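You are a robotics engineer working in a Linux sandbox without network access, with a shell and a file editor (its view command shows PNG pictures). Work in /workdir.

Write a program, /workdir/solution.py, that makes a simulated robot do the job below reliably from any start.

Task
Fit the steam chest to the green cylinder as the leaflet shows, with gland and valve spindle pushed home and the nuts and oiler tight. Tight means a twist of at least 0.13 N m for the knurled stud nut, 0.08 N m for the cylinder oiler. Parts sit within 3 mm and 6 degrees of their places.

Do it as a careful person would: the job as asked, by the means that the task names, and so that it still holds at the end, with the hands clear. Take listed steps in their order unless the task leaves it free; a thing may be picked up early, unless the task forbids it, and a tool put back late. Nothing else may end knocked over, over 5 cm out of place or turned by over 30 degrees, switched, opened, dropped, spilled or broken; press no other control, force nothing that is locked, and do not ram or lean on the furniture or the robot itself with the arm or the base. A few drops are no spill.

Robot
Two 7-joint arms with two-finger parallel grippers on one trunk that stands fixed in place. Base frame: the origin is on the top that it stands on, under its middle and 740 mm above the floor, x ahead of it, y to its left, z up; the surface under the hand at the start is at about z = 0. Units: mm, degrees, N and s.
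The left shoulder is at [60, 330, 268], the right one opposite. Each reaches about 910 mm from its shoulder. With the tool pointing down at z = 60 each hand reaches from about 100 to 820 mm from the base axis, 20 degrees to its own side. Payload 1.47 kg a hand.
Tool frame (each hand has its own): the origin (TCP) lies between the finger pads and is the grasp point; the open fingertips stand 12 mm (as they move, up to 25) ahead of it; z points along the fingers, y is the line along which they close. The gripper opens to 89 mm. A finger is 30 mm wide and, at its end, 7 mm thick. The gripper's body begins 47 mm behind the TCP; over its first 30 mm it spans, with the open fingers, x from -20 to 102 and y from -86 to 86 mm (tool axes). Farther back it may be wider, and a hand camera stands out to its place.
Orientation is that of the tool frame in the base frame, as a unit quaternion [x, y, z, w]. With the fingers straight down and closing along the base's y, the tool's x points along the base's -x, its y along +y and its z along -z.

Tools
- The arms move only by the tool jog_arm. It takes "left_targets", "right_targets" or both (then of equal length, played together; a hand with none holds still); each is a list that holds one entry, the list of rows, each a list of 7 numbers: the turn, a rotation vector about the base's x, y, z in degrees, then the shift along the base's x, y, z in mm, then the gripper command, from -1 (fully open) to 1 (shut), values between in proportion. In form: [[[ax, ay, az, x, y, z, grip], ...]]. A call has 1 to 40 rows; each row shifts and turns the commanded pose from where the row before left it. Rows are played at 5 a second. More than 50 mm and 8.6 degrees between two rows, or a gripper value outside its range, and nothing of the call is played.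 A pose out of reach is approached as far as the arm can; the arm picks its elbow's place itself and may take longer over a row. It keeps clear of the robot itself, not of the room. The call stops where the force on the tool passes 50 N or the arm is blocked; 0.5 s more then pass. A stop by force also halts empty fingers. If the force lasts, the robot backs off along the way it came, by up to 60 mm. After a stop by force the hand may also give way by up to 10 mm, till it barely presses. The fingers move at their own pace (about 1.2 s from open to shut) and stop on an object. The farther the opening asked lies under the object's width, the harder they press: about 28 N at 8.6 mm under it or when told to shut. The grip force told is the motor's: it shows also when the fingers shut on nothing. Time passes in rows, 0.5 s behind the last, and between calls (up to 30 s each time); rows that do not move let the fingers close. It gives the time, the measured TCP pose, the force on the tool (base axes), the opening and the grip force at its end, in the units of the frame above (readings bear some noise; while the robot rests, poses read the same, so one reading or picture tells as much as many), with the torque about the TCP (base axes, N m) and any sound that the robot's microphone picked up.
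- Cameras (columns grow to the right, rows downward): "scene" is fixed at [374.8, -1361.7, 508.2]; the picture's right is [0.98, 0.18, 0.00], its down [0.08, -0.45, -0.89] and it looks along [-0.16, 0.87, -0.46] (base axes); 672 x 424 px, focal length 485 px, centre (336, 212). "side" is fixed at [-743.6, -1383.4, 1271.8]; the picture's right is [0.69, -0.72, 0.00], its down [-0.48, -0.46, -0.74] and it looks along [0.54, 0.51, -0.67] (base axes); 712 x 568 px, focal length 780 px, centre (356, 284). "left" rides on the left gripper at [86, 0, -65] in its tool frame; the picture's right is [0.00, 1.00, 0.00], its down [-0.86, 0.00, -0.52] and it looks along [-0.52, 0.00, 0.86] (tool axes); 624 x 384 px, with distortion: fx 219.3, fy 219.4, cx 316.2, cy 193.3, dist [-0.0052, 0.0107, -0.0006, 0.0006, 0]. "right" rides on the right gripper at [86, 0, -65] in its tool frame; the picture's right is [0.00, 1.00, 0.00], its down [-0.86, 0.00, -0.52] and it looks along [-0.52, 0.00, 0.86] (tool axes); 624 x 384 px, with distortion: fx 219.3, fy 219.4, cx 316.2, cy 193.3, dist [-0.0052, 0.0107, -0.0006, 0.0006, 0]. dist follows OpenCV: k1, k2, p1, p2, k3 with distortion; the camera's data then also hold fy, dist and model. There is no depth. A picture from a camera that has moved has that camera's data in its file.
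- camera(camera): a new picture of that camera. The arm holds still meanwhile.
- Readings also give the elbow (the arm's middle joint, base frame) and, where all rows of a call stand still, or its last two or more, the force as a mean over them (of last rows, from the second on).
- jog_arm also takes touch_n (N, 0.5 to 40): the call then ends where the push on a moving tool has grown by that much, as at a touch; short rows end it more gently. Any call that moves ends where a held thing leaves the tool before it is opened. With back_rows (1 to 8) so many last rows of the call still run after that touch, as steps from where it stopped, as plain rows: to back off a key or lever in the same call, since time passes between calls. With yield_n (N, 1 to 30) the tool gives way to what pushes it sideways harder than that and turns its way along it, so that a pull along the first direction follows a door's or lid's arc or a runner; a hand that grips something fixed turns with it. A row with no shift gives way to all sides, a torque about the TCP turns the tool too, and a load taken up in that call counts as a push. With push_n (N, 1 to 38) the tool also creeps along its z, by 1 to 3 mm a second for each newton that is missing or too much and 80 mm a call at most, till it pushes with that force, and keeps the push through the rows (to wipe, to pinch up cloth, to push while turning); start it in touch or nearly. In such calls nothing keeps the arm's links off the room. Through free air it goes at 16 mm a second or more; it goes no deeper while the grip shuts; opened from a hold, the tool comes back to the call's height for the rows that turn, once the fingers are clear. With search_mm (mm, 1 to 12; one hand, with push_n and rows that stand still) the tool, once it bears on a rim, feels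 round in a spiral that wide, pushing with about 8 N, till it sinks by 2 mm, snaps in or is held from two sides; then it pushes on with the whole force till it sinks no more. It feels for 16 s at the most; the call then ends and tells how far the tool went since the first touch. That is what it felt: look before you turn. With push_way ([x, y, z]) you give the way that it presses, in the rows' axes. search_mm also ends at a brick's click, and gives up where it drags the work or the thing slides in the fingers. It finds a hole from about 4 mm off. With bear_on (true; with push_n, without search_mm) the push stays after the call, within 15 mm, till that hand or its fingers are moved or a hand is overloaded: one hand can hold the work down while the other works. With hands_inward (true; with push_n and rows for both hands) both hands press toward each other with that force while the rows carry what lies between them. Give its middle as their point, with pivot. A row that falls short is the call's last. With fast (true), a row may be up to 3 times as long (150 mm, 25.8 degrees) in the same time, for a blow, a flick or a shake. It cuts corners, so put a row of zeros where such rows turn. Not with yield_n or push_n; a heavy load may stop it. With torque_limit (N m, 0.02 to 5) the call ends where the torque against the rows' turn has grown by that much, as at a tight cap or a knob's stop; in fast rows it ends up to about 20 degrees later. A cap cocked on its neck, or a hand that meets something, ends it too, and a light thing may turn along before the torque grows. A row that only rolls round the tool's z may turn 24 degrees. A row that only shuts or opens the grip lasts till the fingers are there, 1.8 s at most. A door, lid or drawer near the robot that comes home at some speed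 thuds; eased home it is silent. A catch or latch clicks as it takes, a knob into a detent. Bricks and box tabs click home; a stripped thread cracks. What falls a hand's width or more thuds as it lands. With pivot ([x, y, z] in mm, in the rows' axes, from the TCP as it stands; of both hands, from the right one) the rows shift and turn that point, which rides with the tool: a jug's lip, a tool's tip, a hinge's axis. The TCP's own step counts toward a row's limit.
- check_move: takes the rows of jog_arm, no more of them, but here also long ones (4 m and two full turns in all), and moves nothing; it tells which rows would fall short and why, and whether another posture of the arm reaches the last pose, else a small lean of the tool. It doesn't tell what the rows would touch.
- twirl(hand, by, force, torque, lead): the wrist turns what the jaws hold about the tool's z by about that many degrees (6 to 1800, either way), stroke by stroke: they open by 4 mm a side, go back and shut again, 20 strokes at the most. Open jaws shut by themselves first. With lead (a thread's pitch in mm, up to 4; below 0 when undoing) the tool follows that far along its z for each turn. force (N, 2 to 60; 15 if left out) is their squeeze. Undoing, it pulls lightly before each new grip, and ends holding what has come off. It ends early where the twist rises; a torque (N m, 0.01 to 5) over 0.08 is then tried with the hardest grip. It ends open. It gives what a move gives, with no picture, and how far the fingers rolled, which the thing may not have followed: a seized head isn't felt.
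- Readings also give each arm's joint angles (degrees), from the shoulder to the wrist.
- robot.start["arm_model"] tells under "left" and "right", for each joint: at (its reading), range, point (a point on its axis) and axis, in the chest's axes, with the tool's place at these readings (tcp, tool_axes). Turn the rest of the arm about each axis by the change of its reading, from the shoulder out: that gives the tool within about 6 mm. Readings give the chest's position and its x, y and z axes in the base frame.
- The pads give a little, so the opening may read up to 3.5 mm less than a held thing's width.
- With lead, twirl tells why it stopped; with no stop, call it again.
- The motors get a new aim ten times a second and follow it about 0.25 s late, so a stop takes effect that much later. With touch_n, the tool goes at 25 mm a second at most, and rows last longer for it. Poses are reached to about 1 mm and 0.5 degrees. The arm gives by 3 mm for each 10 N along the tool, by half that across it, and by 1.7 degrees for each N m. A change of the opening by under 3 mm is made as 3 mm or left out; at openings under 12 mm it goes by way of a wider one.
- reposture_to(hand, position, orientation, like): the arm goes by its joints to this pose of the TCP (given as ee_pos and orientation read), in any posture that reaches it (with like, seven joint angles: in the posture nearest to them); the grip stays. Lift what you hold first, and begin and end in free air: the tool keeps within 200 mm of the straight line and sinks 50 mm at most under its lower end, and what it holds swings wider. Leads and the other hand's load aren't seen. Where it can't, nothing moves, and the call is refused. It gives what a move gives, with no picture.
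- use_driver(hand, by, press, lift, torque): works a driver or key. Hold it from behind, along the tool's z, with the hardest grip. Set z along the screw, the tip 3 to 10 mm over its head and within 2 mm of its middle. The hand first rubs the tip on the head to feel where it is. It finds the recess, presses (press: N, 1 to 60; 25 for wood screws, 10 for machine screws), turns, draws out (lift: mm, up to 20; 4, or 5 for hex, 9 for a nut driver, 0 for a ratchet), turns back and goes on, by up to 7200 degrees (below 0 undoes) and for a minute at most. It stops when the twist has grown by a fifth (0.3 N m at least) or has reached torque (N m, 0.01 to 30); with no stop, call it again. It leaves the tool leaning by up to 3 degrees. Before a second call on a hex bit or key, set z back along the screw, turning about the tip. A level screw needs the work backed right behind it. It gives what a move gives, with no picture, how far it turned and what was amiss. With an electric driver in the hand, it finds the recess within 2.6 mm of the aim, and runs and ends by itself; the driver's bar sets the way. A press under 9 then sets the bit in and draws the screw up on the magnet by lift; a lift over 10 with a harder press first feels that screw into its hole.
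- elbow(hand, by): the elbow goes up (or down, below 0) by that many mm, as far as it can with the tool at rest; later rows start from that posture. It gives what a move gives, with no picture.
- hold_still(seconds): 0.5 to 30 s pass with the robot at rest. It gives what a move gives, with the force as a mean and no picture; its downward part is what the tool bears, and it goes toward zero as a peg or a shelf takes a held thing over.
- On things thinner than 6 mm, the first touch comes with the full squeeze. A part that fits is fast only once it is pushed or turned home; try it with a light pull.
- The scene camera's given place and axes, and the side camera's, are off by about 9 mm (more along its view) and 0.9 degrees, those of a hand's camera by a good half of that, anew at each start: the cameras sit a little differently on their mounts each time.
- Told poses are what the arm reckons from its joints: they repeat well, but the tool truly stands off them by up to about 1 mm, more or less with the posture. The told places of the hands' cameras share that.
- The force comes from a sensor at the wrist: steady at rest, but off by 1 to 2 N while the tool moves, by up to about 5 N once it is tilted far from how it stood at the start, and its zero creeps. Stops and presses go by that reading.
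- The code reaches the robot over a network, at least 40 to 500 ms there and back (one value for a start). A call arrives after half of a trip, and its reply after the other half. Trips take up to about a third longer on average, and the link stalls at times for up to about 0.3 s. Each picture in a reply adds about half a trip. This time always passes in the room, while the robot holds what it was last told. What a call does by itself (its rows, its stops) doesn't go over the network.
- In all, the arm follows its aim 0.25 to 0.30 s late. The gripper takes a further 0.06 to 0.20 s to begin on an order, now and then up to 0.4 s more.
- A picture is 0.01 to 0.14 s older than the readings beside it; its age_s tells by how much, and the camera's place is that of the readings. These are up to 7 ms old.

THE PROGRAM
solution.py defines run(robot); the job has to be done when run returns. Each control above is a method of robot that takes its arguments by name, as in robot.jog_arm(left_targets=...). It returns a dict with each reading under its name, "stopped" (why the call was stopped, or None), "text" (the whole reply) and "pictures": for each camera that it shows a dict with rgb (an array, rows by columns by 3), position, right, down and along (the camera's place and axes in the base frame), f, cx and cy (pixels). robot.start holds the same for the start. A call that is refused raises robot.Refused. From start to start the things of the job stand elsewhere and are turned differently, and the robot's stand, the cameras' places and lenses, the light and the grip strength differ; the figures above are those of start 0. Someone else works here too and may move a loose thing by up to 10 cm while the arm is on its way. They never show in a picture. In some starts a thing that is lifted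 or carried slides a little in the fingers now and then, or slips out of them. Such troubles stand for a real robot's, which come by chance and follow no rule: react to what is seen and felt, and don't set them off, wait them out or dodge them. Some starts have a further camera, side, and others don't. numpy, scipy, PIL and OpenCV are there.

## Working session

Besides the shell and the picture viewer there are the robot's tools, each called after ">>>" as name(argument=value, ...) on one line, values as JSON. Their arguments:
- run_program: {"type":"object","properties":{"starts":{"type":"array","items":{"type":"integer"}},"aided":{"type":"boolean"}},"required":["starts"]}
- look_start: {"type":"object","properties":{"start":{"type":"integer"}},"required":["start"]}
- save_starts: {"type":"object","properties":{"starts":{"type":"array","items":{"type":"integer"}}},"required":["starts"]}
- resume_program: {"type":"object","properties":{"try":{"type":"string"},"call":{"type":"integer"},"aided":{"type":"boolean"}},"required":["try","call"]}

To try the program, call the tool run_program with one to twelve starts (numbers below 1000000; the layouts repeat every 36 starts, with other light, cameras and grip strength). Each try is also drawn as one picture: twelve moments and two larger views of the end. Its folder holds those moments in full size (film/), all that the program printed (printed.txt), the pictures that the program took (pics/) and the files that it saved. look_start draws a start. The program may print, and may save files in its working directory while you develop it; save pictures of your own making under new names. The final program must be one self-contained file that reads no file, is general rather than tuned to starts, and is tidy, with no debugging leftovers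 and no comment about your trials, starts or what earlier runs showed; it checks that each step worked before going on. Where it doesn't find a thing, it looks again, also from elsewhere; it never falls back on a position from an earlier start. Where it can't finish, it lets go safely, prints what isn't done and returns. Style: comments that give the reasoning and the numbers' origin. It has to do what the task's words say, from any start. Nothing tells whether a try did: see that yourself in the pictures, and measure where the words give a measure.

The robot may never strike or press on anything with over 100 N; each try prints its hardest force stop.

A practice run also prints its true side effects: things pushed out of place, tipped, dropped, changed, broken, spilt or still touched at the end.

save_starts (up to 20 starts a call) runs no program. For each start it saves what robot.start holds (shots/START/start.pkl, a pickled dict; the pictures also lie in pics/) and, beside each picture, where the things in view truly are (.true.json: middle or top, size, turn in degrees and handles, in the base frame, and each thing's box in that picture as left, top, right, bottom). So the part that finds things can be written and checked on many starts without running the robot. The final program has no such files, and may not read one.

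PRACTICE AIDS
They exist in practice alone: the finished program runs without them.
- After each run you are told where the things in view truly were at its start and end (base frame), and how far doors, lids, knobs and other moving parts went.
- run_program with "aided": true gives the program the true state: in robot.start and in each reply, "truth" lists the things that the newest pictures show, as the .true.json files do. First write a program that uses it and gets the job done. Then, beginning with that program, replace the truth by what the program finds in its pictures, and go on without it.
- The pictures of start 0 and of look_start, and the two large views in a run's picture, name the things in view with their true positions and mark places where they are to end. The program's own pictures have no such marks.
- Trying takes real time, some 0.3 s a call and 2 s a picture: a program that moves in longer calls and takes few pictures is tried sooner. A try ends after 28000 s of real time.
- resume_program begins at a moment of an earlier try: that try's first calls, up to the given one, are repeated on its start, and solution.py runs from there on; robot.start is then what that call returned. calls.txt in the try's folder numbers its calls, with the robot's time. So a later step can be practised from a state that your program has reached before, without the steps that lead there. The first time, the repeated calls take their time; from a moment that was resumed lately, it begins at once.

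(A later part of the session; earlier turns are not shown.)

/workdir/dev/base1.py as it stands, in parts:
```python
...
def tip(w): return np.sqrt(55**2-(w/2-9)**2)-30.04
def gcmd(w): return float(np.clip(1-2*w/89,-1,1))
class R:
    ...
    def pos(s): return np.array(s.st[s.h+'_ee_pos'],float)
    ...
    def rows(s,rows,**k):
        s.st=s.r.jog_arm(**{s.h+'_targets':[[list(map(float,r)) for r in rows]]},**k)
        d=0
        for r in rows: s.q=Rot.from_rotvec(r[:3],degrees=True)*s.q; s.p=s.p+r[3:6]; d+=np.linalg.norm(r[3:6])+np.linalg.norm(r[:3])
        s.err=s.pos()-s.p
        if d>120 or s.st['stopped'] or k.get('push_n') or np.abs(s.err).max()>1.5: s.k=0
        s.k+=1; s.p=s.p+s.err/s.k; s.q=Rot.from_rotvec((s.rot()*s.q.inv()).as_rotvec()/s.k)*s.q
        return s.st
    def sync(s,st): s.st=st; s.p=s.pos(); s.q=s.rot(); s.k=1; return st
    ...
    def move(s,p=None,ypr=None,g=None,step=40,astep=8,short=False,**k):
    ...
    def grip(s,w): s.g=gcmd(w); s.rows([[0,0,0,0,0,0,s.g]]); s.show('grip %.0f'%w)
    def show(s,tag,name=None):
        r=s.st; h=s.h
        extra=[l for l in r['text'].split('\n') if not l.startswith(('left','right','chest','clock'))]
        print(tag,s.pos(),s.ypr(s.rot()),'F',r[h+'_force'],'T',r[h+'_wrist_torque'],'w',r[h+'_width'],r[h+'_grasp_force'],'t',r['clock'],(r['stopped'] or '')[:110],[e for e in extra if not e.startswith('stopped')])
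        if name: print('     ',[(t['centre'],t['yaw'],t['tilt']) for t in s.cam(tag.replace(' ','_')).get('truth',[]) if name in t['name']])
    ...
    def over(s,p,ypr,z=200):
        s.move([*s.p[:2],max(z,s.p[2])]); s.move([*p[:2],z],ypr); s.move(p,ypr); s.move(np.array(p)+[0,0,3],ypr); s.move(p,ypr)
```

>>> resume_program(try="025_start5", call=186, aided=true)

```text
start 5: the program ran to its end; ended at 295 s after 25 calls; force stops 0; side effects: sc chest is still touched; sc spindle is still touched; picture: runs/026_start5/film.png
truly, at the start (base frame, mm): copper gasket middle [208.0, 308.0, 21.0], turned -84.0 degrees; steam chest middle [375.0, 160.0, 13.0], turned -134.0 degrees; slide valve middle [186.0, 191.0, 11.0], turned 128.0 degrees; brass gland middle [337.0, -248.0, 10.0], turned 81.0 degrees; valve spindle middle [280.0, -324.0, 25.0], turned -91.0 degrees; copper gasket middle [303.0, 318.0, 21.0], turned -84.0 degrees; chest cover middle [332.0, -135.0, 13.0], turned -175.0 degrees; cylinder oiler middle [440.0, -246.0, 12.0], turned 30.0 degrees; knurled stud nut middle [471.0, -3.0, 6.0], turned 140.0 degrees; knurled stud nut middle [140.0, 20.0, 6.0], turned 61.0 degrees; knurled stud nut middle [409.0, 60.0, 6.0], turned -169.0 degrees; knurled stud nut middle [244.0, -230.0, 6.0], turned -122.0 degrees; green cylinder middle [296.0, -4.0, 65.0], turned -90.0 degrees; leaflet middle [610.0, 1.0, 133.0], turned -90.0 degrees; spindle rest middle [280.0, -327.0, 14.0], turned -91.0 degrees; gasket rack middle [255.0, 313.0, 10.0], turned -84.0 degrees
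truly, at the end (base frame, mm): copper gasket middle [208.0, 308.0, 21.0], turned -84.0 degrees; steam chest middle [295.0, 22.0, 93.0], turned -90.0 degrees; slide valve middle [296.0, 21.0, 89.0], turned 88.0 degrees; brass gland middle [297.0, -96.0, 92.0], turned -90.0 degrees; valve spindle middle [297.0, -119.0, 92.0], turned -90.0 degrees; copper gasket middle [296.0, 22.0, 79.0], turned -90.0 degrees; chest cover middle [332.0, -135.0, 13.0], turned -175.0 degrees; cylinder oiler middle [440.0, -246.0, 12.0], turned 30.0 degrees; knurled stud nut middle [471.0, -3.0, 6.0], turned 140.0 degrees; knurled stud nut middle [140.0, 20.0, 6.0], turned 61.0 degrees; knurled stud nut middle [409.0, 60.0, 6.0], turned -169.0 degrees; knurled stud nut middle [244.0, -230.0, 6.0], turned -122.0 degrees; green cylinder middle [296.0, 4.0, 65.0], turned -90.0 degrees; spindle rest middle [280.0, -327.0, 14.0], turned -91.0 degrees; gasket rack middle [255.0, 313.0, 10.0], turned -84.0 degrees; leaflet middle [610.0, 1.0, 133.0], turned -90.0 degrees
, 10), ('linder', [296.0, 4.0, 65.0], 0)]
pull 4 [ 296.4 -121.   112. ] [89.92 -0.16 -0.  ] F [0.1, 0.0, -0.5] T [-0.05, 0.02, 0.01] w 14.8 26.2 t 278.6  []
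        [(' chest', [295.0, 22.0, 93.0], 0), (' valve', [296.0, 21.0, 89.0], 0), (' gland', [296.0, -36.0, 92.0], 10), ('pindle', [296.0, -59.0, 92.0], 10), ('linder', [296.0, 4.0, 65.0], 0)]
pull 5 [ 295.7 -131.   111.9] [89.92 -0.16 -0.  ] F [-0.1, 0.1, -0.8] T [-0.07, 0.0, 0.01] w 14.8 25.9 t 280.5  []
        [(' chest', [295.0, 22.0, 93.0], 0), (' valve', [296.0, 21.0, 89.0], 0), (' gland', [296.0, -46.0, 92.0], 12), ('pindle', [296.0, -68.0, 92.0], 10), ('linder', [296.0, 4.0, 65.0], 0)]
pull 6 [ 295.9 -141.   111.8] [89.92 -0.16 -0.  ] F [0.0, 0.1, -0.7] T [-0.07, 0.0, 0.02] w 14.8 25.9 t 282.4  []
        [(' chest', [295.0, 22.0, 93.0], 0), (' valve', [296.0, 21.0, 89.0], 0), (' gland', [296.0, -56.0, 92.0], 12), ('pindle', [296.0, -79.0, 92.0], 10), ('linder', [296.0, 4.0, 65.0], 0)]
pull 7 [ 296.6 -151.   112.2] [89.92 -0.16 -0.  ] F [-0.2, 0.2, -0.6] T [-0.08, -0.02, 0.01] w 14.8 26.0 t 284.2  []
        [(' chest', [295.0, 22.0, 93.0], 0), (' valve', [296.0, 21.0, 89.0], 0), (' gland', [297.0, -66.0, 92.0], 12), ('pindle', [297.0, -89.0, 92.0], 10), ('linder', [296.0, 4.0, 65.0], 0)]
pull 8 [ 296.2 -161.2  111.3] [89.92 -0.16 -0.  ] F [0.2, 0.1, -0.6] T [-0.06, 0.04, 0.0] w 14.8 25.9 t 286.1  []
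        [(' chest', [295.0, 22.0, 93.0], 0), (' valve', [296.0, 21.0, 89.0], 0), (' gland', [296.0, -76.0, 92.0], 13), ('pindle', [296.0, -99.0, 92.0], 10), ('linder', [296.0, 4.0, 65.0], 0)]
pull 9 [ 296.2 -171.1  111.5] [89.92 -0.16 -0.  ] F [0.0, 0.2, -0.6] T [-0.07, 0.0, 0.01] w 14.8 26.2 t 287.9  []
        [(' chest', [295.0, 22.0, 93.0], 0), (' valve', [296.0, 21.0, 89.0], 0), (' gland', [296.0, -86.0, 92.0], 13), ('pindle', [296.0, -109.0, 92.0], 10), ('linder', [296.0, 4.0, 65.0], 0)]
pull 10 [ 296.6 -181.7  111.7] [89.92 -0.16 -0.  ] F [0.1, -0.2, -0.4] T [-0.02, 0.03, 0.01] w 14.8 25.5 t 289.7  []
        [(' chest', [295.0, 22.0, 93.0], 0), (' valve', [296.0, 21.0, 89.0], 0), (' gland', [297.0, -97.0, 92.0], 13), ('pindle', [297.0, -119.0, 92.0], 10), ('linder', [296.0, 4.0, 65.0], 0)]
wait [ 296.7 -181.4  111.8] [89.92 -0.16 -0.  ] F [0.0, 0.1, -0.4] T [-0.06, 0.01, 0.01] w 14.8 25.9 t 294.0  []
        [(' chest', [295.0, 22.0, 93.0], 0), (' valve', [296.0, 21.0, 89.0], 0), (' gland', [297.0, -96.0, 92.0], 14), ('pindle', [297.0, -119.0, 92.0], 10), ('linder', [296.0, 4.0, 65.0], 0)]
```

```bash
cd /workdir; sed -n 15,62p runs/009_start5/calls.txt | tr '\n' ';'; ls runs/005_start5 runs/006_start5 runs/007_start5 runs/004_start5 | head -150 | tr '\n' ' '
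```

```text
15 29.9 s jog_arm;16 31.0 s jog_arm;17 31.4 s camera;18 34.1 s jog_arm;19 36.9 s jog_arm;20 37.2 s camera;21 38.9 s jog_arm;22 40.4 s jog_arm;23 40.7 s camera;24 42.4 s jog_arm;25 44.6 s jog_arm;26 47.6 s jog_arm;27 48.7 s jog_arm;28 49.8 s jog_arm;29 50.1 s camera;30 51.8 s jog_arm;31 53.5 s jog_arm;32 53.9 s camera;33 56.0 s jog_arm;34 58.1 s jog_arm;35 59.4 s jog_arm;36 60.5 s jog_arm;37 61.6 s jog_arm;38 61.9 s camera;39 64.6 s jog_arm;40 66.1 s jog_arm;41 67.6 s jog_arm;42 67.9 s camera;43 69.8 s jog_arm;44 71.9 s jog_arm;45 73.6 s jog_arm;46 74.7 s jog_arm;47 75.8 s jog_arm;48 76.2 s camera;49 77.8 s jog_arm;50 79.6 s jog_arm;51 79.9 s camera;52 81.6 s jog_arm;53 83.3 s jog_arm;54 85.4 s jog_arm;55 86.6 s jog_arm;56 87.7 s jog_arm;57 88.8 s jog_arm;58 89.1 s camera;59 91.8 s jog_arm;60 93.2 s jog_arm;61 94.6 s jog_arm;62 96.0 s jog_arm;runs/004_start5: c001.pkl c001.png c002.pkl c002.png c003.pkl c003.png c004.pkl c004.png c005.pkl c005.png c006.pkl c006.png c007.pkl c007.png c008.pkl c008.png c009.pkl c009.png c010.pkl c010.png c011.pkl c011.png c012.pkl c012.png calls.txt film film.png pics printed.txt solution.py  runs/005_start5: calls.txt chest0.pkl chest0.png chest1.pkl chest1.png chest2.pkl chest2.png cover0.pkl cover0.png cover1.pkl cover1.png cyl1.pkl cyl1.png cyl10.pkl cyl10.png cyl2.pkl cyl2.png cyl3.pkl cyl3.png cyl4.pkl cyl4.png cyl5.pkl cyl5.png cyl6.pkl cyl6.png cyl7.pkl cyl7.png cyl8.pkl cyl8.png cyl9.pkl cyl9.png film film.png gasket0.pkl gasket0.png gasket1.pkl gasket1.png gland0.pkl gland0.png gland1.pkl gland1.png gland2.pkl gland2.png nut0.pkl nut0.png oiler0.pkl oiler0.png oiler1.pkl oiler1.png oiler2.pkl oiler2.png oiler3.pkl oiler3.png pics printed.txt solution.py spin0.pkl spin0.png spin1.pkl spin1.png valve0.pkl valve0.png valve1.pkl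 valve1.png  runs/006_start5: calls.txt film film.png pics printed.txt solution.py  runs/007_start5: calls.txt film film.png pics printed.txt solution.py 
```

```bash
cd /workdir; cat > dev/t27.py <<'E'
C=np.array([296.4,15.0,78])
def sink(b,z,ypr=None,step=4,lim=8,n=8):
    xy=b.p[:2].copy()
    for i in range(n):
        st=b.move([*xy,z],ypr,step=step,touch_n=lim); b.show('  sink')
        if not st['stopped'] or b.pos()[2]<z+2.5: return
def press(b,f,nm):
    b.rows([[0,0,0,0,0,0,b.g]]*20,push_n=f); b.show('press %d'%f,nm); print('   ',b.st.get('left_mean force')); b.sync(b.st)
def run(robot):
    b=R(robot,'left',g=gcmd(36)); b.show('resume','gasket')
    b.move([*C[:2],80+tip(36)+10],(90,0)); b.move([*C[:2],80+tip(36)-2],step=3,touch_n=3); b.show('touch')
    press(b,10,'gasket'); press(b,36,'gasket')
    b.move([*C[:2],80+tip(36)+10]); b.grip(70); b.move([*C[:2],78.3+tip(58)],step=4,touch_n=3); b.show('at edges'); b.grip(48)
    for i in range(3): b.move(b.p+[0,0,2]); b.show('lift','gasket')
    b.move(b.p+[0,0,-6]); b.grip(72); b.move([*C[:2],200])
    p=[186.3,191.2]; z=5+tip(28)
    b.g=gcmd(48); b.over([*p,z+40],(308,0)); b.show('valve hover','valve')
    b.move([*p,z],(308,0),step=15); b.grip(18); b.show('valve held','valve')
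    b.over([*C[:2],z+78+30],(270,0)); b.show('valve above','valve')
    b.move([*C[:2],z+78+5],(270,0))
E
cat dev/base1.py dev/t27.py | sed 's/b.over(\[\*C\[:2\],z+78+30\],(270,0))/b.over([*C[:2],z+78+30],(90,0))/; s/b.move(\[\*C\[:2\],z+78+5\],(270,0))//' > solution.py
cat >> solution.py <<'E'
    sink(b,z+77,lim=3); b.show('valve down','slide'); press(b,10,'slide')
    for i in range(3): b.move(b.p+[0,0,2]); b.show('lift','slide')
    b.move(b.p+[0,0,-3]); b.grip(44); b.move([*C[:2],150]); b.grip(9); b.move([*C[:2],100+tip(9)-2],step=3,touch_n=3); b.show('touch'); press(b,36,'slide')
    b.move([*C[:2],150]); b.grip(44); b.move([*C[:2],z+78]); b.grip(18)
    for i in range(3): b.move(b.p+[0,0,2]); b.show('lift','slide')
    b.move(b.p+[0,0,-6]); b.grip(44); b.move([*C[:2],200]); b.show('valve done','slide')
    p=[375.3,160.3]; z=8+tip(58)
    b.g=gcmd(74); b.over([*p,z+40],(46,0)); b.move([*p,z],(46,0),step=15); b.grip(48); b.move([*p,z+40],step=20)
    b.over([*C[:2],130+z+8],(90,0)); b.show('chest above','steam')
    b.move([*C[:2],80+z-1],step=4,touch_n=5); b.show('chest down','steam')
    w=[[0,0,0,dx,dy,0,b.g] for dx,dy in [(1,0),(-1,1),(-1,-1),(1,-1),(1,1),(-1,0)]]
    for i in range(6):
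        b.rows(w*3,push_n=6); b.show('wiggle','steam'); b.sync(b.st)
        if b.pos()[2]<80+z+1: break
    press(b,12,'steam')
    for i in range(3): b.move(b.p+[0,0,2]); b.show('lift','steam')
    b.move(b.p+[0,0,-3]); b.grip(72); b.move([*C[:2],160]); b.grip(36); b.move([*C[:2],106+tip(36)-2],step=3,touch_n=3); b.show('touch'); press(b,36,'steam')
    b.move([*C[:2],160]); b.grip(72); b.move([*C[:2],80+z]); b.grip(48)
    for i in range(3): b.move(b.p+[0,0,2]); b.show('lift','steam')
    b.move(b.p+[0,0,-6]); b.grip(72); b.move([*C[:2],200]); b.show('chest done','steam')
E
```

```text
(no output)
```

>>> resume_program(try="009_start5", call=23, aided=true)

```text
start 5: the program ran to its end; ended at 216 s after 113 calls; force stops 2, the hardest at 50 N; side effects: none; picture: runs/027_start5/film.png
truly, at the start (base frame, mm): copper gasket middle [208.0, 308.0, 21.0], turned -84.0 degrees; steam chest middle [375.0, 160.0, 13.0], turned -134.0 degrees; slide valve middle [186.0, 191.0, 11.0], turned 128.0 degrees; brass gland middle [337.0, -248.0, 10.0], turned 81.0 degrees; valve spindle middle [280.0, -324.0, 25.0], turned -91.0 degrees; copper gasket middle [303.0, 318.0, 21.0], turned -84.0 degrees; chest cover middle [332.0, -135.0, 13.0], turned -175.0 degrees; cylinder oiler middle [440.0, -246.0, 12.0], turned 30.0 degrees; knurled stud nut middle [471.0, -3.0, 6.0], turned 140.0 degrees; knurled stud nut middle [140.0, 20.0, 6.0], turned 61.0 degrees; knurled stud nut middle [409.0, 60.0, 6.0], turned -169.0 degrees; knurled stud nut middle [244.0, -230.0, 6.0], turned -122.0 degrees; green cylinder middle [296.0, -4.0, 65.0], turned -90.0 degrees; leaflet middle [610.0, 1.0, 133.0], turned -90.0 degrees; spindle rest middle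 [280.0, -327.0, 14.0], turned -91.0 degrees; gasket rack middle [255.0, 313.0, 10.0], turned -84.0 degrees
truly, at the end (base frame, mm): copper gasket middle [208.0, 308.0, 21.0], turned -84.0 degrees; steam chest middle [355.0, 194.0, 13.0], turned -131.0 degrees; slide valve middle [186.0, 191.0, 11.0], turned 128.0 degrees; brass gland middle [337.0, -248.0, 10.0], turned 81.0 degrees; valve spindle middle [280.0, -324.0, 25.0], turned -91.0 degrees; copper gasket middle [295.0, 15.0, 79.0], turned -90.0 degrees; chest cover middle [332.0, -135.0, 13.0], turned -175.0 degrees; cylinder oiler middle [440.0, -246.0, 12.0], turned 30.0 degrees; knurled stud nut middle [471.0, -3.0, 6.0], turned 140.0 degrees; knurled stud nut middle [140.0, 20.0, 6.0], turned 61.0 degrees; knurled stud nut middle [409.0, 60.0, 6.0], turned -169.0 degrees; knurled stud nut middle [244.0, -230.0, 6.0], turned -122.0 degrees; green cylinder middle [296.0, -4.0, 65.0], turned -90.0 degrees; spindle rest middle [280.0, -327.0, 14.0], turned -91.0 degrees; leaflet middle [610.0, 1.0, 133.0], turned -90.0 degrees; gasket rack middle [255.0, 313.0, 10.0], turned -84.0 degrees
ol; the commanded pose is now the measured one ['stops so far: 1, the hardest at 50 N']
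      [([355.0, 194.0, 13.0], -131.0, 0)]
lift [297.4  13.2 105.7] [90.   -0.08 -0.08] F [-0.2, -0.3, 0.4] T [0.03, -0.03, -0.01] w 47.6 0.0 t 183.9  ['stops so far: 1, the hardest at 50 N']
      [([355.0, 194.0, 13.0], -131.0, 0)]
lift [297.4  13.2 107.4] [90.   -0.08 -0.08] F [-0.1, -0.1, 0.2] T [0.01, -0.03, 0.0] w 47.6 0.0 t 185.5  ['stops so far: 1, the hardest at 50 N']
      [([355.0, 194.0, 13.0], -131.0, 0)]
grip 72 [297.7  13.3 104.6] [90.   -0.08 -0.08] F [-0.1, -0.4, 0.5] T [0.06, -0.01, -0.02] w 71.6 0.1 t 188.6  ['stops so far: 1, the hardest at 50 N']
grip 36 [296.7  14.8 160. ] [90.   -0.08 -0.08] F [-0.1, -0.2, 0.5] T [0.02, -0.01, -0.01] w 35.5 0.0 t 191.6  ['stops so far: 1, the hardest at 50 N']
touch [296.4  15.1 127.5] [90.   -0.16  0.  ] F [-0.2, -0.1, 0.2] T [0.0, -0.04, -0.01] w 35.5 0.0 t 194.7  ['stops so far: 1, the hardest at 50 N']
press 36 [301.1  10.2 102. ] [90.16 -0.89 -0.73] F [-0.3, 2.3, 5.9] T [0.15, 0.0, -0.05] w 36.4 0.0 t 199.8 stopped in row 20 (left hand): the force on the tool passed its limit at 50 N (the readings are from after the ['stops so far: 2, the hardest at 50 N']
      [([355.0, 194.0, 13.0], -131.0, 0)]
    [-4.48, 7.55, 25.16]
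grip 72 [296.4  15.9 158.4] [90.08 -0.89 -0.57] F [0.0, -0.2, 0.1] T [0.02, -0.01, -0.01] w 71.6 0.1 t 203.4  ['stops so far: 2, the hardest at 50 N']
grip 48 [296.3  15.  109.6] [90.08 -0.89 -0.57] F [0.0, 0.0, 0.2] T [-0.02, 0.01, -0.01] w 47.6 0.1 t 206.2  ['stops so far: 2, the hardest at 50 N']
lift [296.4  14.8 111.8] [90.08 -0.89 -0.57] F [-0.1, -0.1, 0.0] T [0.02, -0.02, 0.0] w 47.6 0.1 t 207.3  ['stops so far: 2, the hardest at 50 N']
      [([355.0, 194.0, 13.0], -131.0, 0)]
lift [296.1  15.  113.6] [90.08 -0.89 -0.57] F [-0.1, 0.0, 0.1] T [0.0, -0.03, -0.01] w 47.6 0.0 t 208.9  ['stops so far: 2, the hardest at 50 N']
      [([355.0, 194.0, 13.0], -131.0, 0)]
lift [296.3  15.  115.5] [90.08 -0.89 -0.57] F [-0.1, -0.1, 0.4] T [0.02, -0.02, 0.0] w 47.6 0.0 t 210.5  ['stops so far: 2, the hardest at 50 N']
      [([355.0, 194.0, 13.0], -131.0, 0)]
grip 72 [296.7  14.9 109.1] [90.08 -0.89 -0.57] F [0.0, -0.1, 0.5] T [0.01, 0.0, -0.01] w 71.6 0.1 t 213.8  ['stops so far: 2, the hardest at 50 N']
chest done [296.3  14.5 200. ] [90.08 -0.97 -0.65] F [0.2, -0.1, 0.5] T [0.02, 0.02, 0.0] w 71.6 0.1 t 215.3  ['stops so far: 2, the hardest at 50 N']
      [([355.0, 194.0, 13.0], -131.0, 0)]
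```

```bash
cd /workdir; cut -c1-220 runs/027_start5/printed.txt
```

```text
resume [296.1  15.  200.1] [90.    0.08 -0.08] F [-0.2, -0.1, 0.1] T [0.02, -0.03, -0.01] w 72.4 0.1 t 40.7  ['taken']
      [([208.0, 308.0, 21.0], -84.0, 0), ([296.0, 14.0, 79.0], -90.0, 0), ([255.0, 313.0, 10.0], -84.0, 0)]
touch [296.9  14.7 104.4] [90.    0.08 -0.08] F [-0.4, 0.0, 0.8] T [0.04, -0.04, 0.0] w 36.4 0.1 t 44.9 stopped in row 4 (left hand): the force on the tool changed by as much as was asked; the commanded pose now li []
press 10 [297.5  13.5 103.6] [90.   -0.16  0.  ] F [-1.8, 2.1, 10.7] T [0.09, 0.12, -0.01] w 36.7 1.3 t 49.8  []
      [([208.0, 308.0, 21.0], -84.0, 0), ([296.0, 14.0, 79.0], -90.0, 0), ([255.0, 313.0, 10.0], -84.0, 0)]
    [-1.41, 2.13, 9.73]
press 36 [299.2  11.7 100.8] [89.68 -0.24 -0.08] F [-5.2, 6.6, 32.9] T [0.37, 0.51, 0.0] w 40.5 8.2 t 55.7  []
      [([208.0, 308.0, 21.0], -84.0, 0), ([296.0, 14.0, 79.0], -90.0, 0), ([255.0, 313.0, 10.0], -84.0, 0)]
    [-6.3, 9.87, 34.39]
grip 70 [295.8  13.9 103.2] [89.67 -0.4  -0.57] F [0.2, -0.2, 0.1] T [0.04, 0.03, 0.0] w 69.5 0.0 t 59.5  []
at edges [296.2  15.   99.1] [89.67 -0.4  -0.57] F [0.0, -0.2, 0.3] T [0.03, -0.01, -0.02] w 69.5 0.1 t 60.8  []
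grip 48 [296.7  13.9 102.5] [89.84 -0.24 -0.41] F [0.6, -0.4, 1.5] T [0.07, 0.02, -0.01] w 53.6 0.0 t 62.2 stopped in row 1 (left hand): the force on the tool passed its limit at 50 N (the readings are from after the  ['
lift [295.2  15.1 103.1] [89.84 -0.32 -0.16] F [-1.5, -0.2, 3.2] T [0.07, 0.1, 0.02] w 47.9 1.2 t 63.9  ['stops so far: 1, the hardest at 50 N']
      [([208.0, 308.0, 21.0], -84.0, 0), ([297.0, 16.0, 79.0], -90.0, 0), ([255.0, 313.0, 10.0], -84.0, 0)]
lift [295.2  15.4 103.7] [89.84 -0.24 -0.41] F [0.1, -0.1, 0.1] T [0.02, 0.0, -0.01] w 47.6 0.0 t 65.5  ['stops so far: 1, the hardest at 50 N']
      [([208.0, 308.0, 21.0], -84.0, 0), ([297.0, 16.0, 79.0], -90.0, 0), ([255.0, 313.0, 10.0], -84.0, 0)]
lift [295.4  14.9 106.2] [89.84 -0.4  -0.57] F [-0.1, -0.1, 0.0] T [0.02, -0.02, 0.0] w 47.6 0.1 t 67.0  ['stops so far: 1, the hardest at 50 N']
      [([208.0, 308.0, 21.0], -84.0, 0), ([297.0, 16.0, 79.0], -90.0, 0), ([255.0, 313.0, 10.0], -84.0, 0)]
grip 72 [296.   14.8 103.1] [89.68 -0.08 -0.08] F [0.0, 0.0, 0.2] T [0.0, -0.02, -0.01] w 71.6 0.1 t 70.8  ['stops so far: 1, the hardest at 50 N']
valve hover [186.5 190.9  88.9] [-51.95  -0.26   0.  ] F [0.1, -0.1, 0.2] T [0.02, 0.02, 0.0] w 47.6 0.0 t 85.3  ['stops so far: 1, the hardest at 50 N']
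      [([186.0, 191.0, 11.0], 128.0, 0), ([280.0, -324.0, 25.0], -91.0, 15)]
grip 18 [186.5 190.9  88.9] [-51.95  -0.26   0.  ] F [0.0, -0.2, 0.2] T [0.03, -0.01, 0.0] w 17.7 0.1 t 88.6  ['stops so far: 1, the hardest at 50 N']
valve held [186.5 190.9  88.9] [-51.95  -0.26   0.  ] F [0.0, -0.2, 0.2] T [0.03, -0.01, 0.0] w 17.7 0.1 t 88.6  ['stops so far: 1, the hardest at 50 N']
      [([186.0, 191.0, 11.0], 128.0, 0), ([280.0, -324.0, 25.0], -91.0, 15)]
valve above [296.3  15.7 137.3] [89.84 -0.24 -0.08] F [-0.1, -0.3, 0.1] T [0.03, -0.03, 0.0] w 17.7 0.0 t 100.8  ['stops so far: 1, the hardest at 50 N']
      [([186.0, 191.0, 11.0], 128.0, 0), ([280.0, -324.0, 25.0], -91.0, 15)]
  sink [296.6  15.1 106.4] [89.68 -0.24 -0.08] F [0.1, -0.4, 0.2] T [0.06, 0.02, 0.0] w 17.7 0.0 t 103.8  ['stops so far: 1, the hardest at 50 N']
valve down [296.6  15.1 106.4] [89.68 -0.24 -0.08] F [0.1, -0.4, 0.2] T [0.06, 0.02, 0.0] w 17.7 0.0 t 103.8  ['stops so far: 1, the hardest at 50 N']
      [([186.0, 191.0, 11.0], 128.0, 0)]
press 10 [298.7  13.5 103.5] [90.   -0.16 -0.49] F [0.4, 2.4, 9.6] T [0.07, -0.13, 0.0] w 18.0 0.1 t 109.2  ['stops so far: 1, the hardest at 50 N']
      [([186.0, 191.0, 11.0], 128.0, 0)]
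    [0.28, 2.29, 9.23]
lift [297.3  13.4 104.2] [90.   -0.49 -0.32] F [0.1, -0.8, 6.2] T [-0.03, -0.06, 0.0] w 17.7 0.0 t 110.9  ['stops so far: 1, the hardest at 50 N']
      [([186.0, 191.0, 11.0], 128.0, 0)]
lift [297.4  13.9 104.6] [90.   -0.41 -0.24] F [0.2, -1.3, 3.4] T [0.0, -0.03, -0.02] w 17.7 0.0 t 112.5  ['stops so far: 1, the hardest at 50 N']
      [([186.0, 191.0, 11.0], 128.0, 0)]
lift [296.8  14.5 105.2] [90.   -0.16 -0.16] F [0.3, -0.3, 4.2] T [0.07, -0.05, -0.01] w 17.7 0.1 t 114.1  ['stops so far: 1, the hardest at 50 N']
      [([186.0, 191.0, 11.0], 128.0, 0)]
grip 44 [296.8  14.7 104.8] [90.08 -0.08 -0.24] F [-0.1, -0.1, 0.4] T [0.02, -0.03, -0.01] w 43.5 0.0 t 118.0  ['stops so far: 1, the hardest at 50 N']
grip 9 [296.   15.6 147.6] [90.08 -0.16 -0.32] F [0.1, -0.2, 0.1] T [0.02, 0.01, 0.0] w 9.2 0.0 t 121.2  ['stops so far: 1, the hardest at 50 N']
touch [297.3  15.  122.4] [90.08 -0.08 -0.24] F [0.2, -0.3, 0.1] T [0.03, 0.03, -0.01] w 9.5 0.0 t 123.8  ['stops so far: 1, the hardest at 50 N']
press 36 [301.1  13.2 102.4] [90.08 -0.   -0.49] F [-2.7, 12.2, 34.9] T [0.81, 0.2, 0.04] w 8.8 1.2 t 128.7  ['stops so far: 1, the hardest at 50 N']
      [([186.0, 191.0, 11.0], 128.0, 0)]
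    [-3.18, 10.71, 27.95]
grip 44 [292.1  16.9 133.9] [90.08 -0.16  0.16] F [0.3, -0.1, 0.2] T [0.01, 0.04, -0.02] w 44.0 0.1 t 132.2  ['stops so far: 1, the hardest at 50 N']
grip 18 [297.1  14.8 108.1] [90.08 -0.16  0.16] F [0.1, -0.2, 0.2] T [0.02, 0.01, 0.0] w 18.0 0.0 t 135.1  ['stops so far: 1, the hardest at 50 N']
lift [297.   14.8 110.2] [90.08 -0.16  0.16] F [0.0, -0.1, 0.3] T [0.02, 0.0, -0.01] w 18.0 0.0 t 136.2  ['stops so far: 1, the hardest at 50 N']
      [([186.0, 191.0, 11.0], 128.0, 0)]
lift [297.   14.5 112. ] [90.08 -0.16  0.16] F [-0.1, 0.0, 0.4] T [0.0, 0.0, -0.02] w 18.0 0.2 t 137.8  ['stops so far: 1, the hardest at 50 N']
      [([186.0, 191.0, 11.0], 128.0, 0)]
lift [296.8  14.7 113.8] [90.08 -0.16  0.16] F [-0.1, -0.1, 0.2] T [0.03, -0.01, -0.01] w 18.0 0.0 t 139.3  ['stops so far: 1, the hardest at 50 N']
      [([186.0, 191.0, 11.0], 128.0, 0)]
grip 44 [296.2  14.3 108.1] [90.08 -0.16  0.16] F [0.0, -0.1, -0.1] T [0.02, 0.0, 0.0] w 44.0 0.0 t 142.7  ['stops so far: 1, the hardest at 50 N']
valve done [296.2  14.5 200. ] [90.08 -0.24  0.08] F [-0.1, -0.1, 0.3] T [0.0, -0.01, -0.02] w 44.0 0.1 t 144.1  ['stops so far: 1, the hardest at 50 N']
      [([186.0, 191.0, 11.0], 128.0, 0)]
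grip 48 [374.8 160.9  29.3] [46.16  0.3   0.12] F [-1.7, 1.3, 1.3] T [0.08, 0.02, 0.02] w 48.5 1.1 t 155.2  ['stops so far: 1, the hardest at 50 N']
chest above [296.8  14.3 167. ] [89.84  0.08  0.08] F [0.1, 0.0, 0.2] T [-0.01, 0.02, 0.0] w 47.9 0.1 t 163.8  ['stops so far: 1, the hardest at 50 N']
      [([355.0, 194.0, 13.0], -131.0, 0)]
chest down [296.6  14.7 108.4] [90.    0.08  0.08] F [-0.1, -0.3, 0.2] T [0.05, -0.01, -0.01] w 47.9 0.0 t 168.3  ['stops so far: 1, the hardest at 50 N']
      [([355.0, 194.0, 13.0], -131.0, 0)]
wiggle [297.2  14.  103. ] [89.84 -0.16 -0.  ] F [0.1, 0.1, 6.1] T [0.09, 0.05, -0.03] w 48.5 0.9 t 173.3  ['stops so far: 1, the hardest at 50 N']
      [([355.0, 194.0, 13.0], -131.0, 0)]
press 12 [298.1  13.3 103.5] [89.92 -0.16 -0.  ] F [-2.6, 3.4, 16.7] T [0.09, 0.11, 0.06] w 43.2 3.3 t 179.3  ['stops so far: 1, the hardest at 50 N']
      [([355.0, 194.0, 13.0], -131.0, 0)]
    [-0.98, 1.83, 12.12]
lift [297.7  13.4 103.8] [90.   -0.08 -0.08] F [-0.3, 0.2, 1.2] T [0.03, 0.04, -0.01] w 43.5 0.3 t 182.2 stopped in row 1 (left hand): the held thing left the tool; the commanded pose is now the measured one ['stops so f
      [([355.0, 194.0, 13.0], -131.0, 0)]
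lift [297.4  13.2 105.7] [90.   -0.08 -0.08] F [-0.2, -0.3, 0.4] T [0.03, -0.03, -0.01] w 47.6 0.0 t 183.9  ['stops so far: 1, the hardest at 50 N']
      [([355.0, 194.0, 13.0], -131.0, 0)]
lift [297.4  13.2 107.4] [90.   -0.08 -0.08] F [-0.1, -0.1, 0.2] T [0.01, -0.03, 0.0] w 47.6 0.0 t 185.5  ['stops so far: 1, the hardest at 50 N']
      [([355.0, 194.0, 13.0], -131.0, 0)]
grip 72 [297.7  13.3 104.6] [90.   -0.08 -0.08] F [-0.1, -0.4, 0.5] T [0.06, -0.01, -0.02] w 71.6 0.1 t 188.6  ['stops so far: 1, the hardest at 50 N']
grip 36 [296.7  14.8 160. ] [90.   -0.08 -0.08] F [-0.1, -0.2, 0.5] T [0.02, -0.01, -0.01] w 35.5 0.0 t 191.6  ['stops so far: 1, the hardest at 50 N']
touch [296.4  15.1 127.5] [90.   -0.16  0.  ] F [-0.2, -0.1, 0.2] T [0.0, -0.04, -0.01] w 35.5 0.0 t 194.7  ['stops so far: 1, the hardest at 50 N']
press 36 [301.1  10.2 102. ] [90.16 -0.89 -0.73] F [-0.3, 2.3, 5.9] T [0.15, 0.0, -0.05] w 36.4 0.0 t 199.8 stopped in row 20 (left hand): the force on the tool passed its limit at 50 N (the readings are from after the [
      [([355.0, 194.0, 13.0], -131.0, 0)]
    [-4.48, 7.55, 25.16]
grip 72 [296.4  15.9 158.4] [90.08 -0.89 -0.57] F [0.0, -0.2, 0.1] T [0.02, -0.01, -0.01] w 71.6 0.1 t 203.4  ['stops so far: 2, the hardest at 50 N']
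grip 48 [296.3  15.  109.6] [90.08 -0.89 -0.57] F [0.0, 0.0, 0.2] T [-0.02, 0.01, -0.01] w 47.6 0.1 t 206.2  ['stops so far: 2, the hardest at 50 N']
lift [296.4  14.8 111.8] [90.08 -0.89 -0.57] F [-0.1, -0.1, 0.0] T [0.02, -0.02, 0.0] w 47.6 0.1 t 207.3  ['stops so far: 2, the hardest at 50 N']
      [([355.0, 194.0, 13.0], -131.0, 0)]
lift [296.1  15.  113.6] [90.08 -0.89 -0.57] F [-0.1, 0.0, 0.1] T [0.0, -0.03, -0.01] w 47.6 0.0 t 208.9  ['stops so far: 2, the hardest at 50 N']
      [([355.0, 194.0, 13.0], -131.0, 0)]
lift [296.3  15.  115.5] [90.08 -0.89 -0.57] F [-0.1, -0.1, 0.4] T [0.02, -0.02, 0.0] w 47.6 0.0 t 210.5  ['stops so far: 2, the hardest at 50 N']
      [([355.0, 194.0, 13.0], -131.0, 0)]
grip 72 [296.7  14.9 109.1] [90.08 -0.89 -0.57] F [0.0, -0.1, 0.5] T [0.01, 0.0, -0.01] w 71.6 0.1 t 213.8  ['stops so far: 2, the hardest at 50 N']
chest done [296.3  14.5 200. ] [90.08 -0.97 -0.65] F [0.2, -0.1, 0.5] T [0.02, 0.02, 0.0] w 71.6 0.1 t 215.3  ['stops so far: 2, the hardest at 50 N']
      [([355.0, 194.0, 13.0], -131.0, 0)]
```

```bash
cd /workdir; tail -n +1 runs/004_start5/solution.py | tail -30; ls runs/006_start5/pics runs/007_start5/pics | tr '\n' ' '; cat dev/mp.py; python dev/mp.py 3 0.8 runs/004_start5/c0*.png
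```

```text
        s.r=robot; s.st=robot.start; s.g={'left':-1,'right':-1}; s.n=0
    def pos(s,h): return np.array(s.st[h+'_ee_pos'],float)
    def rot(s,h): return Rot.from_quat(s.st[h+'_orientation'])
    def rows(s,h,rows,**k):
        s.st=s.r.jog_arm(**{h+'_targets':[[list(map(float,r)) for r in rows]]},**k); return s.st
    def move(s,h,p=None,q=None,g=None,step=40,astep=8,**k):
        if g is not None: s.g[h]=g
        d=np.zeros(3) if p is None else np.array(p,float)-s.pos(h)
        w=np.zeros(3) if q is None else (q*s.rot(h).inv()).as_rotvec(degrees=True)
        n=max(1,int(np.ceil(max(np.linalg.norm(d)/step,np.linalg.norm(w)/astep))))
        rows=[[*(w/n),*(d/n),s.g[h]]]*n
        for i in range(0,n,40): s.rows(h,rows[i:i+40],**k)
        return s.st
    def cam(s,h,name=None):
        r=s.r.camera(camera=h); s.n+=1
        pickle.dump(r,open(f'{name or "c%03d"%s.n}.pkl','wb')); return r
def run(robot):
    b=R(robot)
    h='right'
    r=b.move('left',[350,330,330]); print(r['text'], r.keys(), r['pictures'].keys())
    n=np.array([-0.81,0,0.587]); 
    b.move(h,[400,-215,304],ori(0,23))
    q=ori(0,23)
    for u in (0.72,0.47,0.2):
      for y in (-150,-50,50,150):
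        c=np.array([514+192*u,y,265*u])+n*150
        p=c-q.apply([86,0,-65])
        r=b.move(h,p,q); print(p,r[h+'_ee_pos'],r['stopped'],r['clock'])
        r=b.cam(h)
    print(r['text'])
runs/006_start5/pics: 000_left.json 000_left.png 000_right.json 000_right.png 000_scene.json 000_scene.png 000_side.json 000_side.png 005_right.json 005_right.png 007_right.json 007_right.png 009_right.json 009_right.png 013_right.json 013_right.png 029_right.json 029_right.png  runs/007_start5/pics: 000_left.json 000_left.png 000_right.json 000_right.png 000_scene.json 000_scene.png 000_side.json 000_side.png import cv2,numpy as np,sys
# montage: nc scale files...
nc=int(sys.argv[1]); sc=float(sys.argv[2]); crop=None; fs=sys.argv[3:]
if fs[0].startswith('c='): crop=[int(a) for a in fs[0][2:].split(',')]; fs=fs[1:]
ims=[]
for f in fs:
    im=cv2.imread(f)
    if crop: im=im[crop[1]:crop[3],crop[0]:crop[2]]
    im=cv2.resize(im,None,fx=sc,fy=sc,interpolation=cv2.INTER_CUBIC if sc>1 else cv2.INTER_AREA)
    cv2.putText(im,f.split('/')[-1][:-4],(5,18),0,.6,(0,0,255),2); ims.append(im)
h=max(i.shape[0] for i in ims); w=max(i.shape[1] for i in ims)
nr=-(-len(ims)//nc); M=np.zeros((nr*h,nc*w,3),np.uint8)
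for k,i in enumerate(ims): M[k//nc*h:k//nc*h+i.shape[0],k%nc*w:k%nc*w+i.shape[1]]=i
cv2.imwrite('/workdir/dev/m.png',M)
```

View /workdir/dev/m.png

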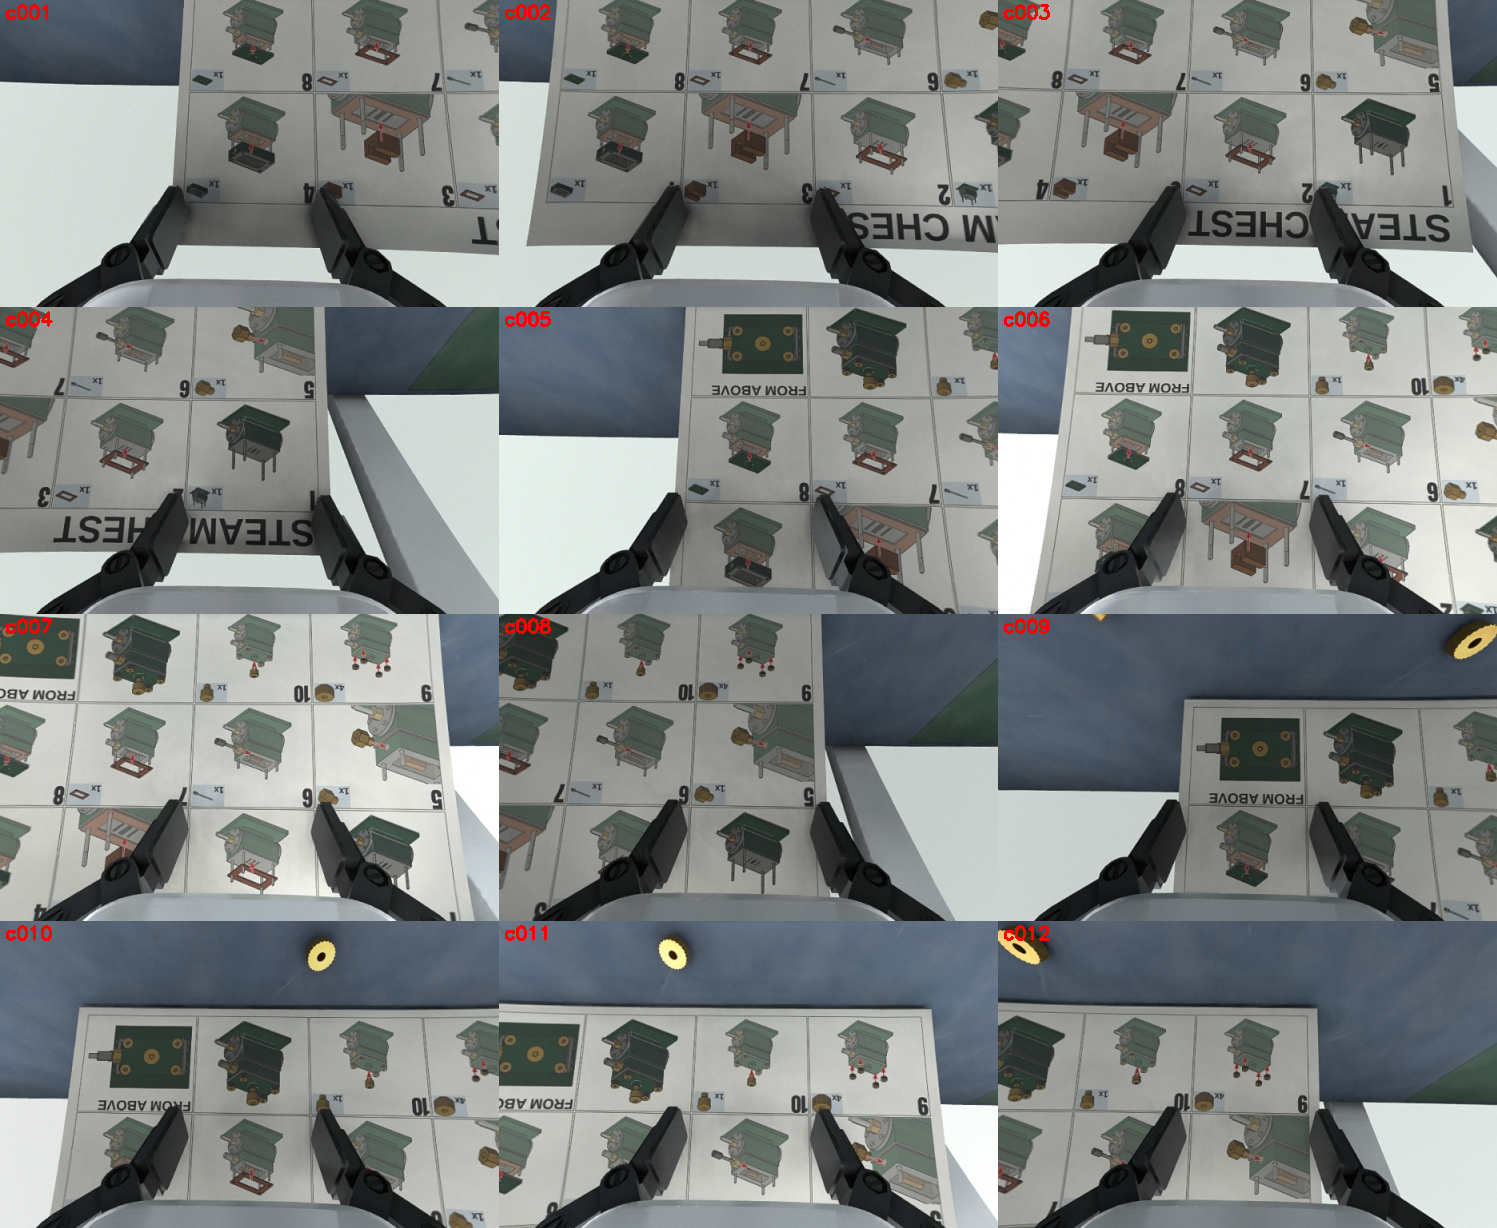

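```bash
cd /workdir; python - <<'E'
import cv2,numpy as np
def c(f,x0,y0,x1,y1,k=4):
    im=cv2.imread('runs/004_start5/%s.png'%f)[y0:y1,x0:x1][::-1,::-1]
    im=np.clip(im.astype(float)*1.5,0,255).astype(np.uint8)
    return cv2.resize(im,(700,560),interpolation=cv2.INTER_CUBIC)
A=np.hstack([c('c002',230,110,400,246),c('c002',60,110,230,246)])
B=np.hstack([c('c007',390,100,560,236),c('c007',240,100,400,236)])
cv2.imwrite('dev/m.png',np.vstack([A,B]))
E
```

```text
(no output)
```

View /workdir/dev/m.png

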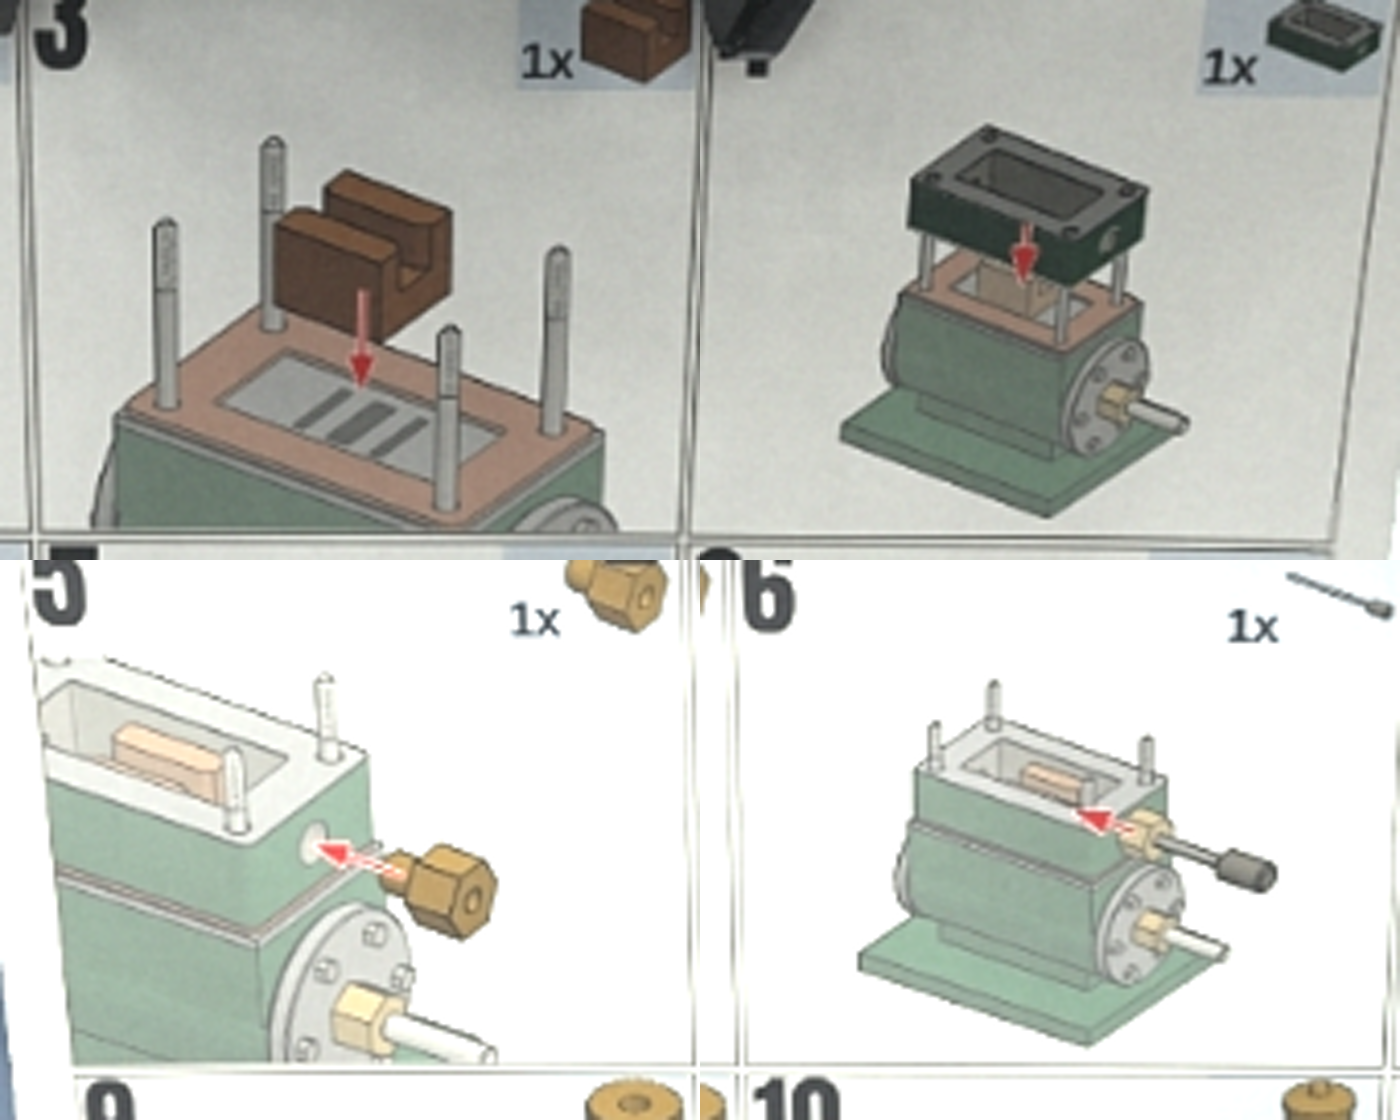

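```bash
cd /workdir; python dev/mp.py 2 4 c=230,100,410,260 runs/005_start5/valve0.png runs/005_start5/valve1.png runs/005_start5/gland0.png runs/005_start5/gland1.png
```

```text
(no output)
```

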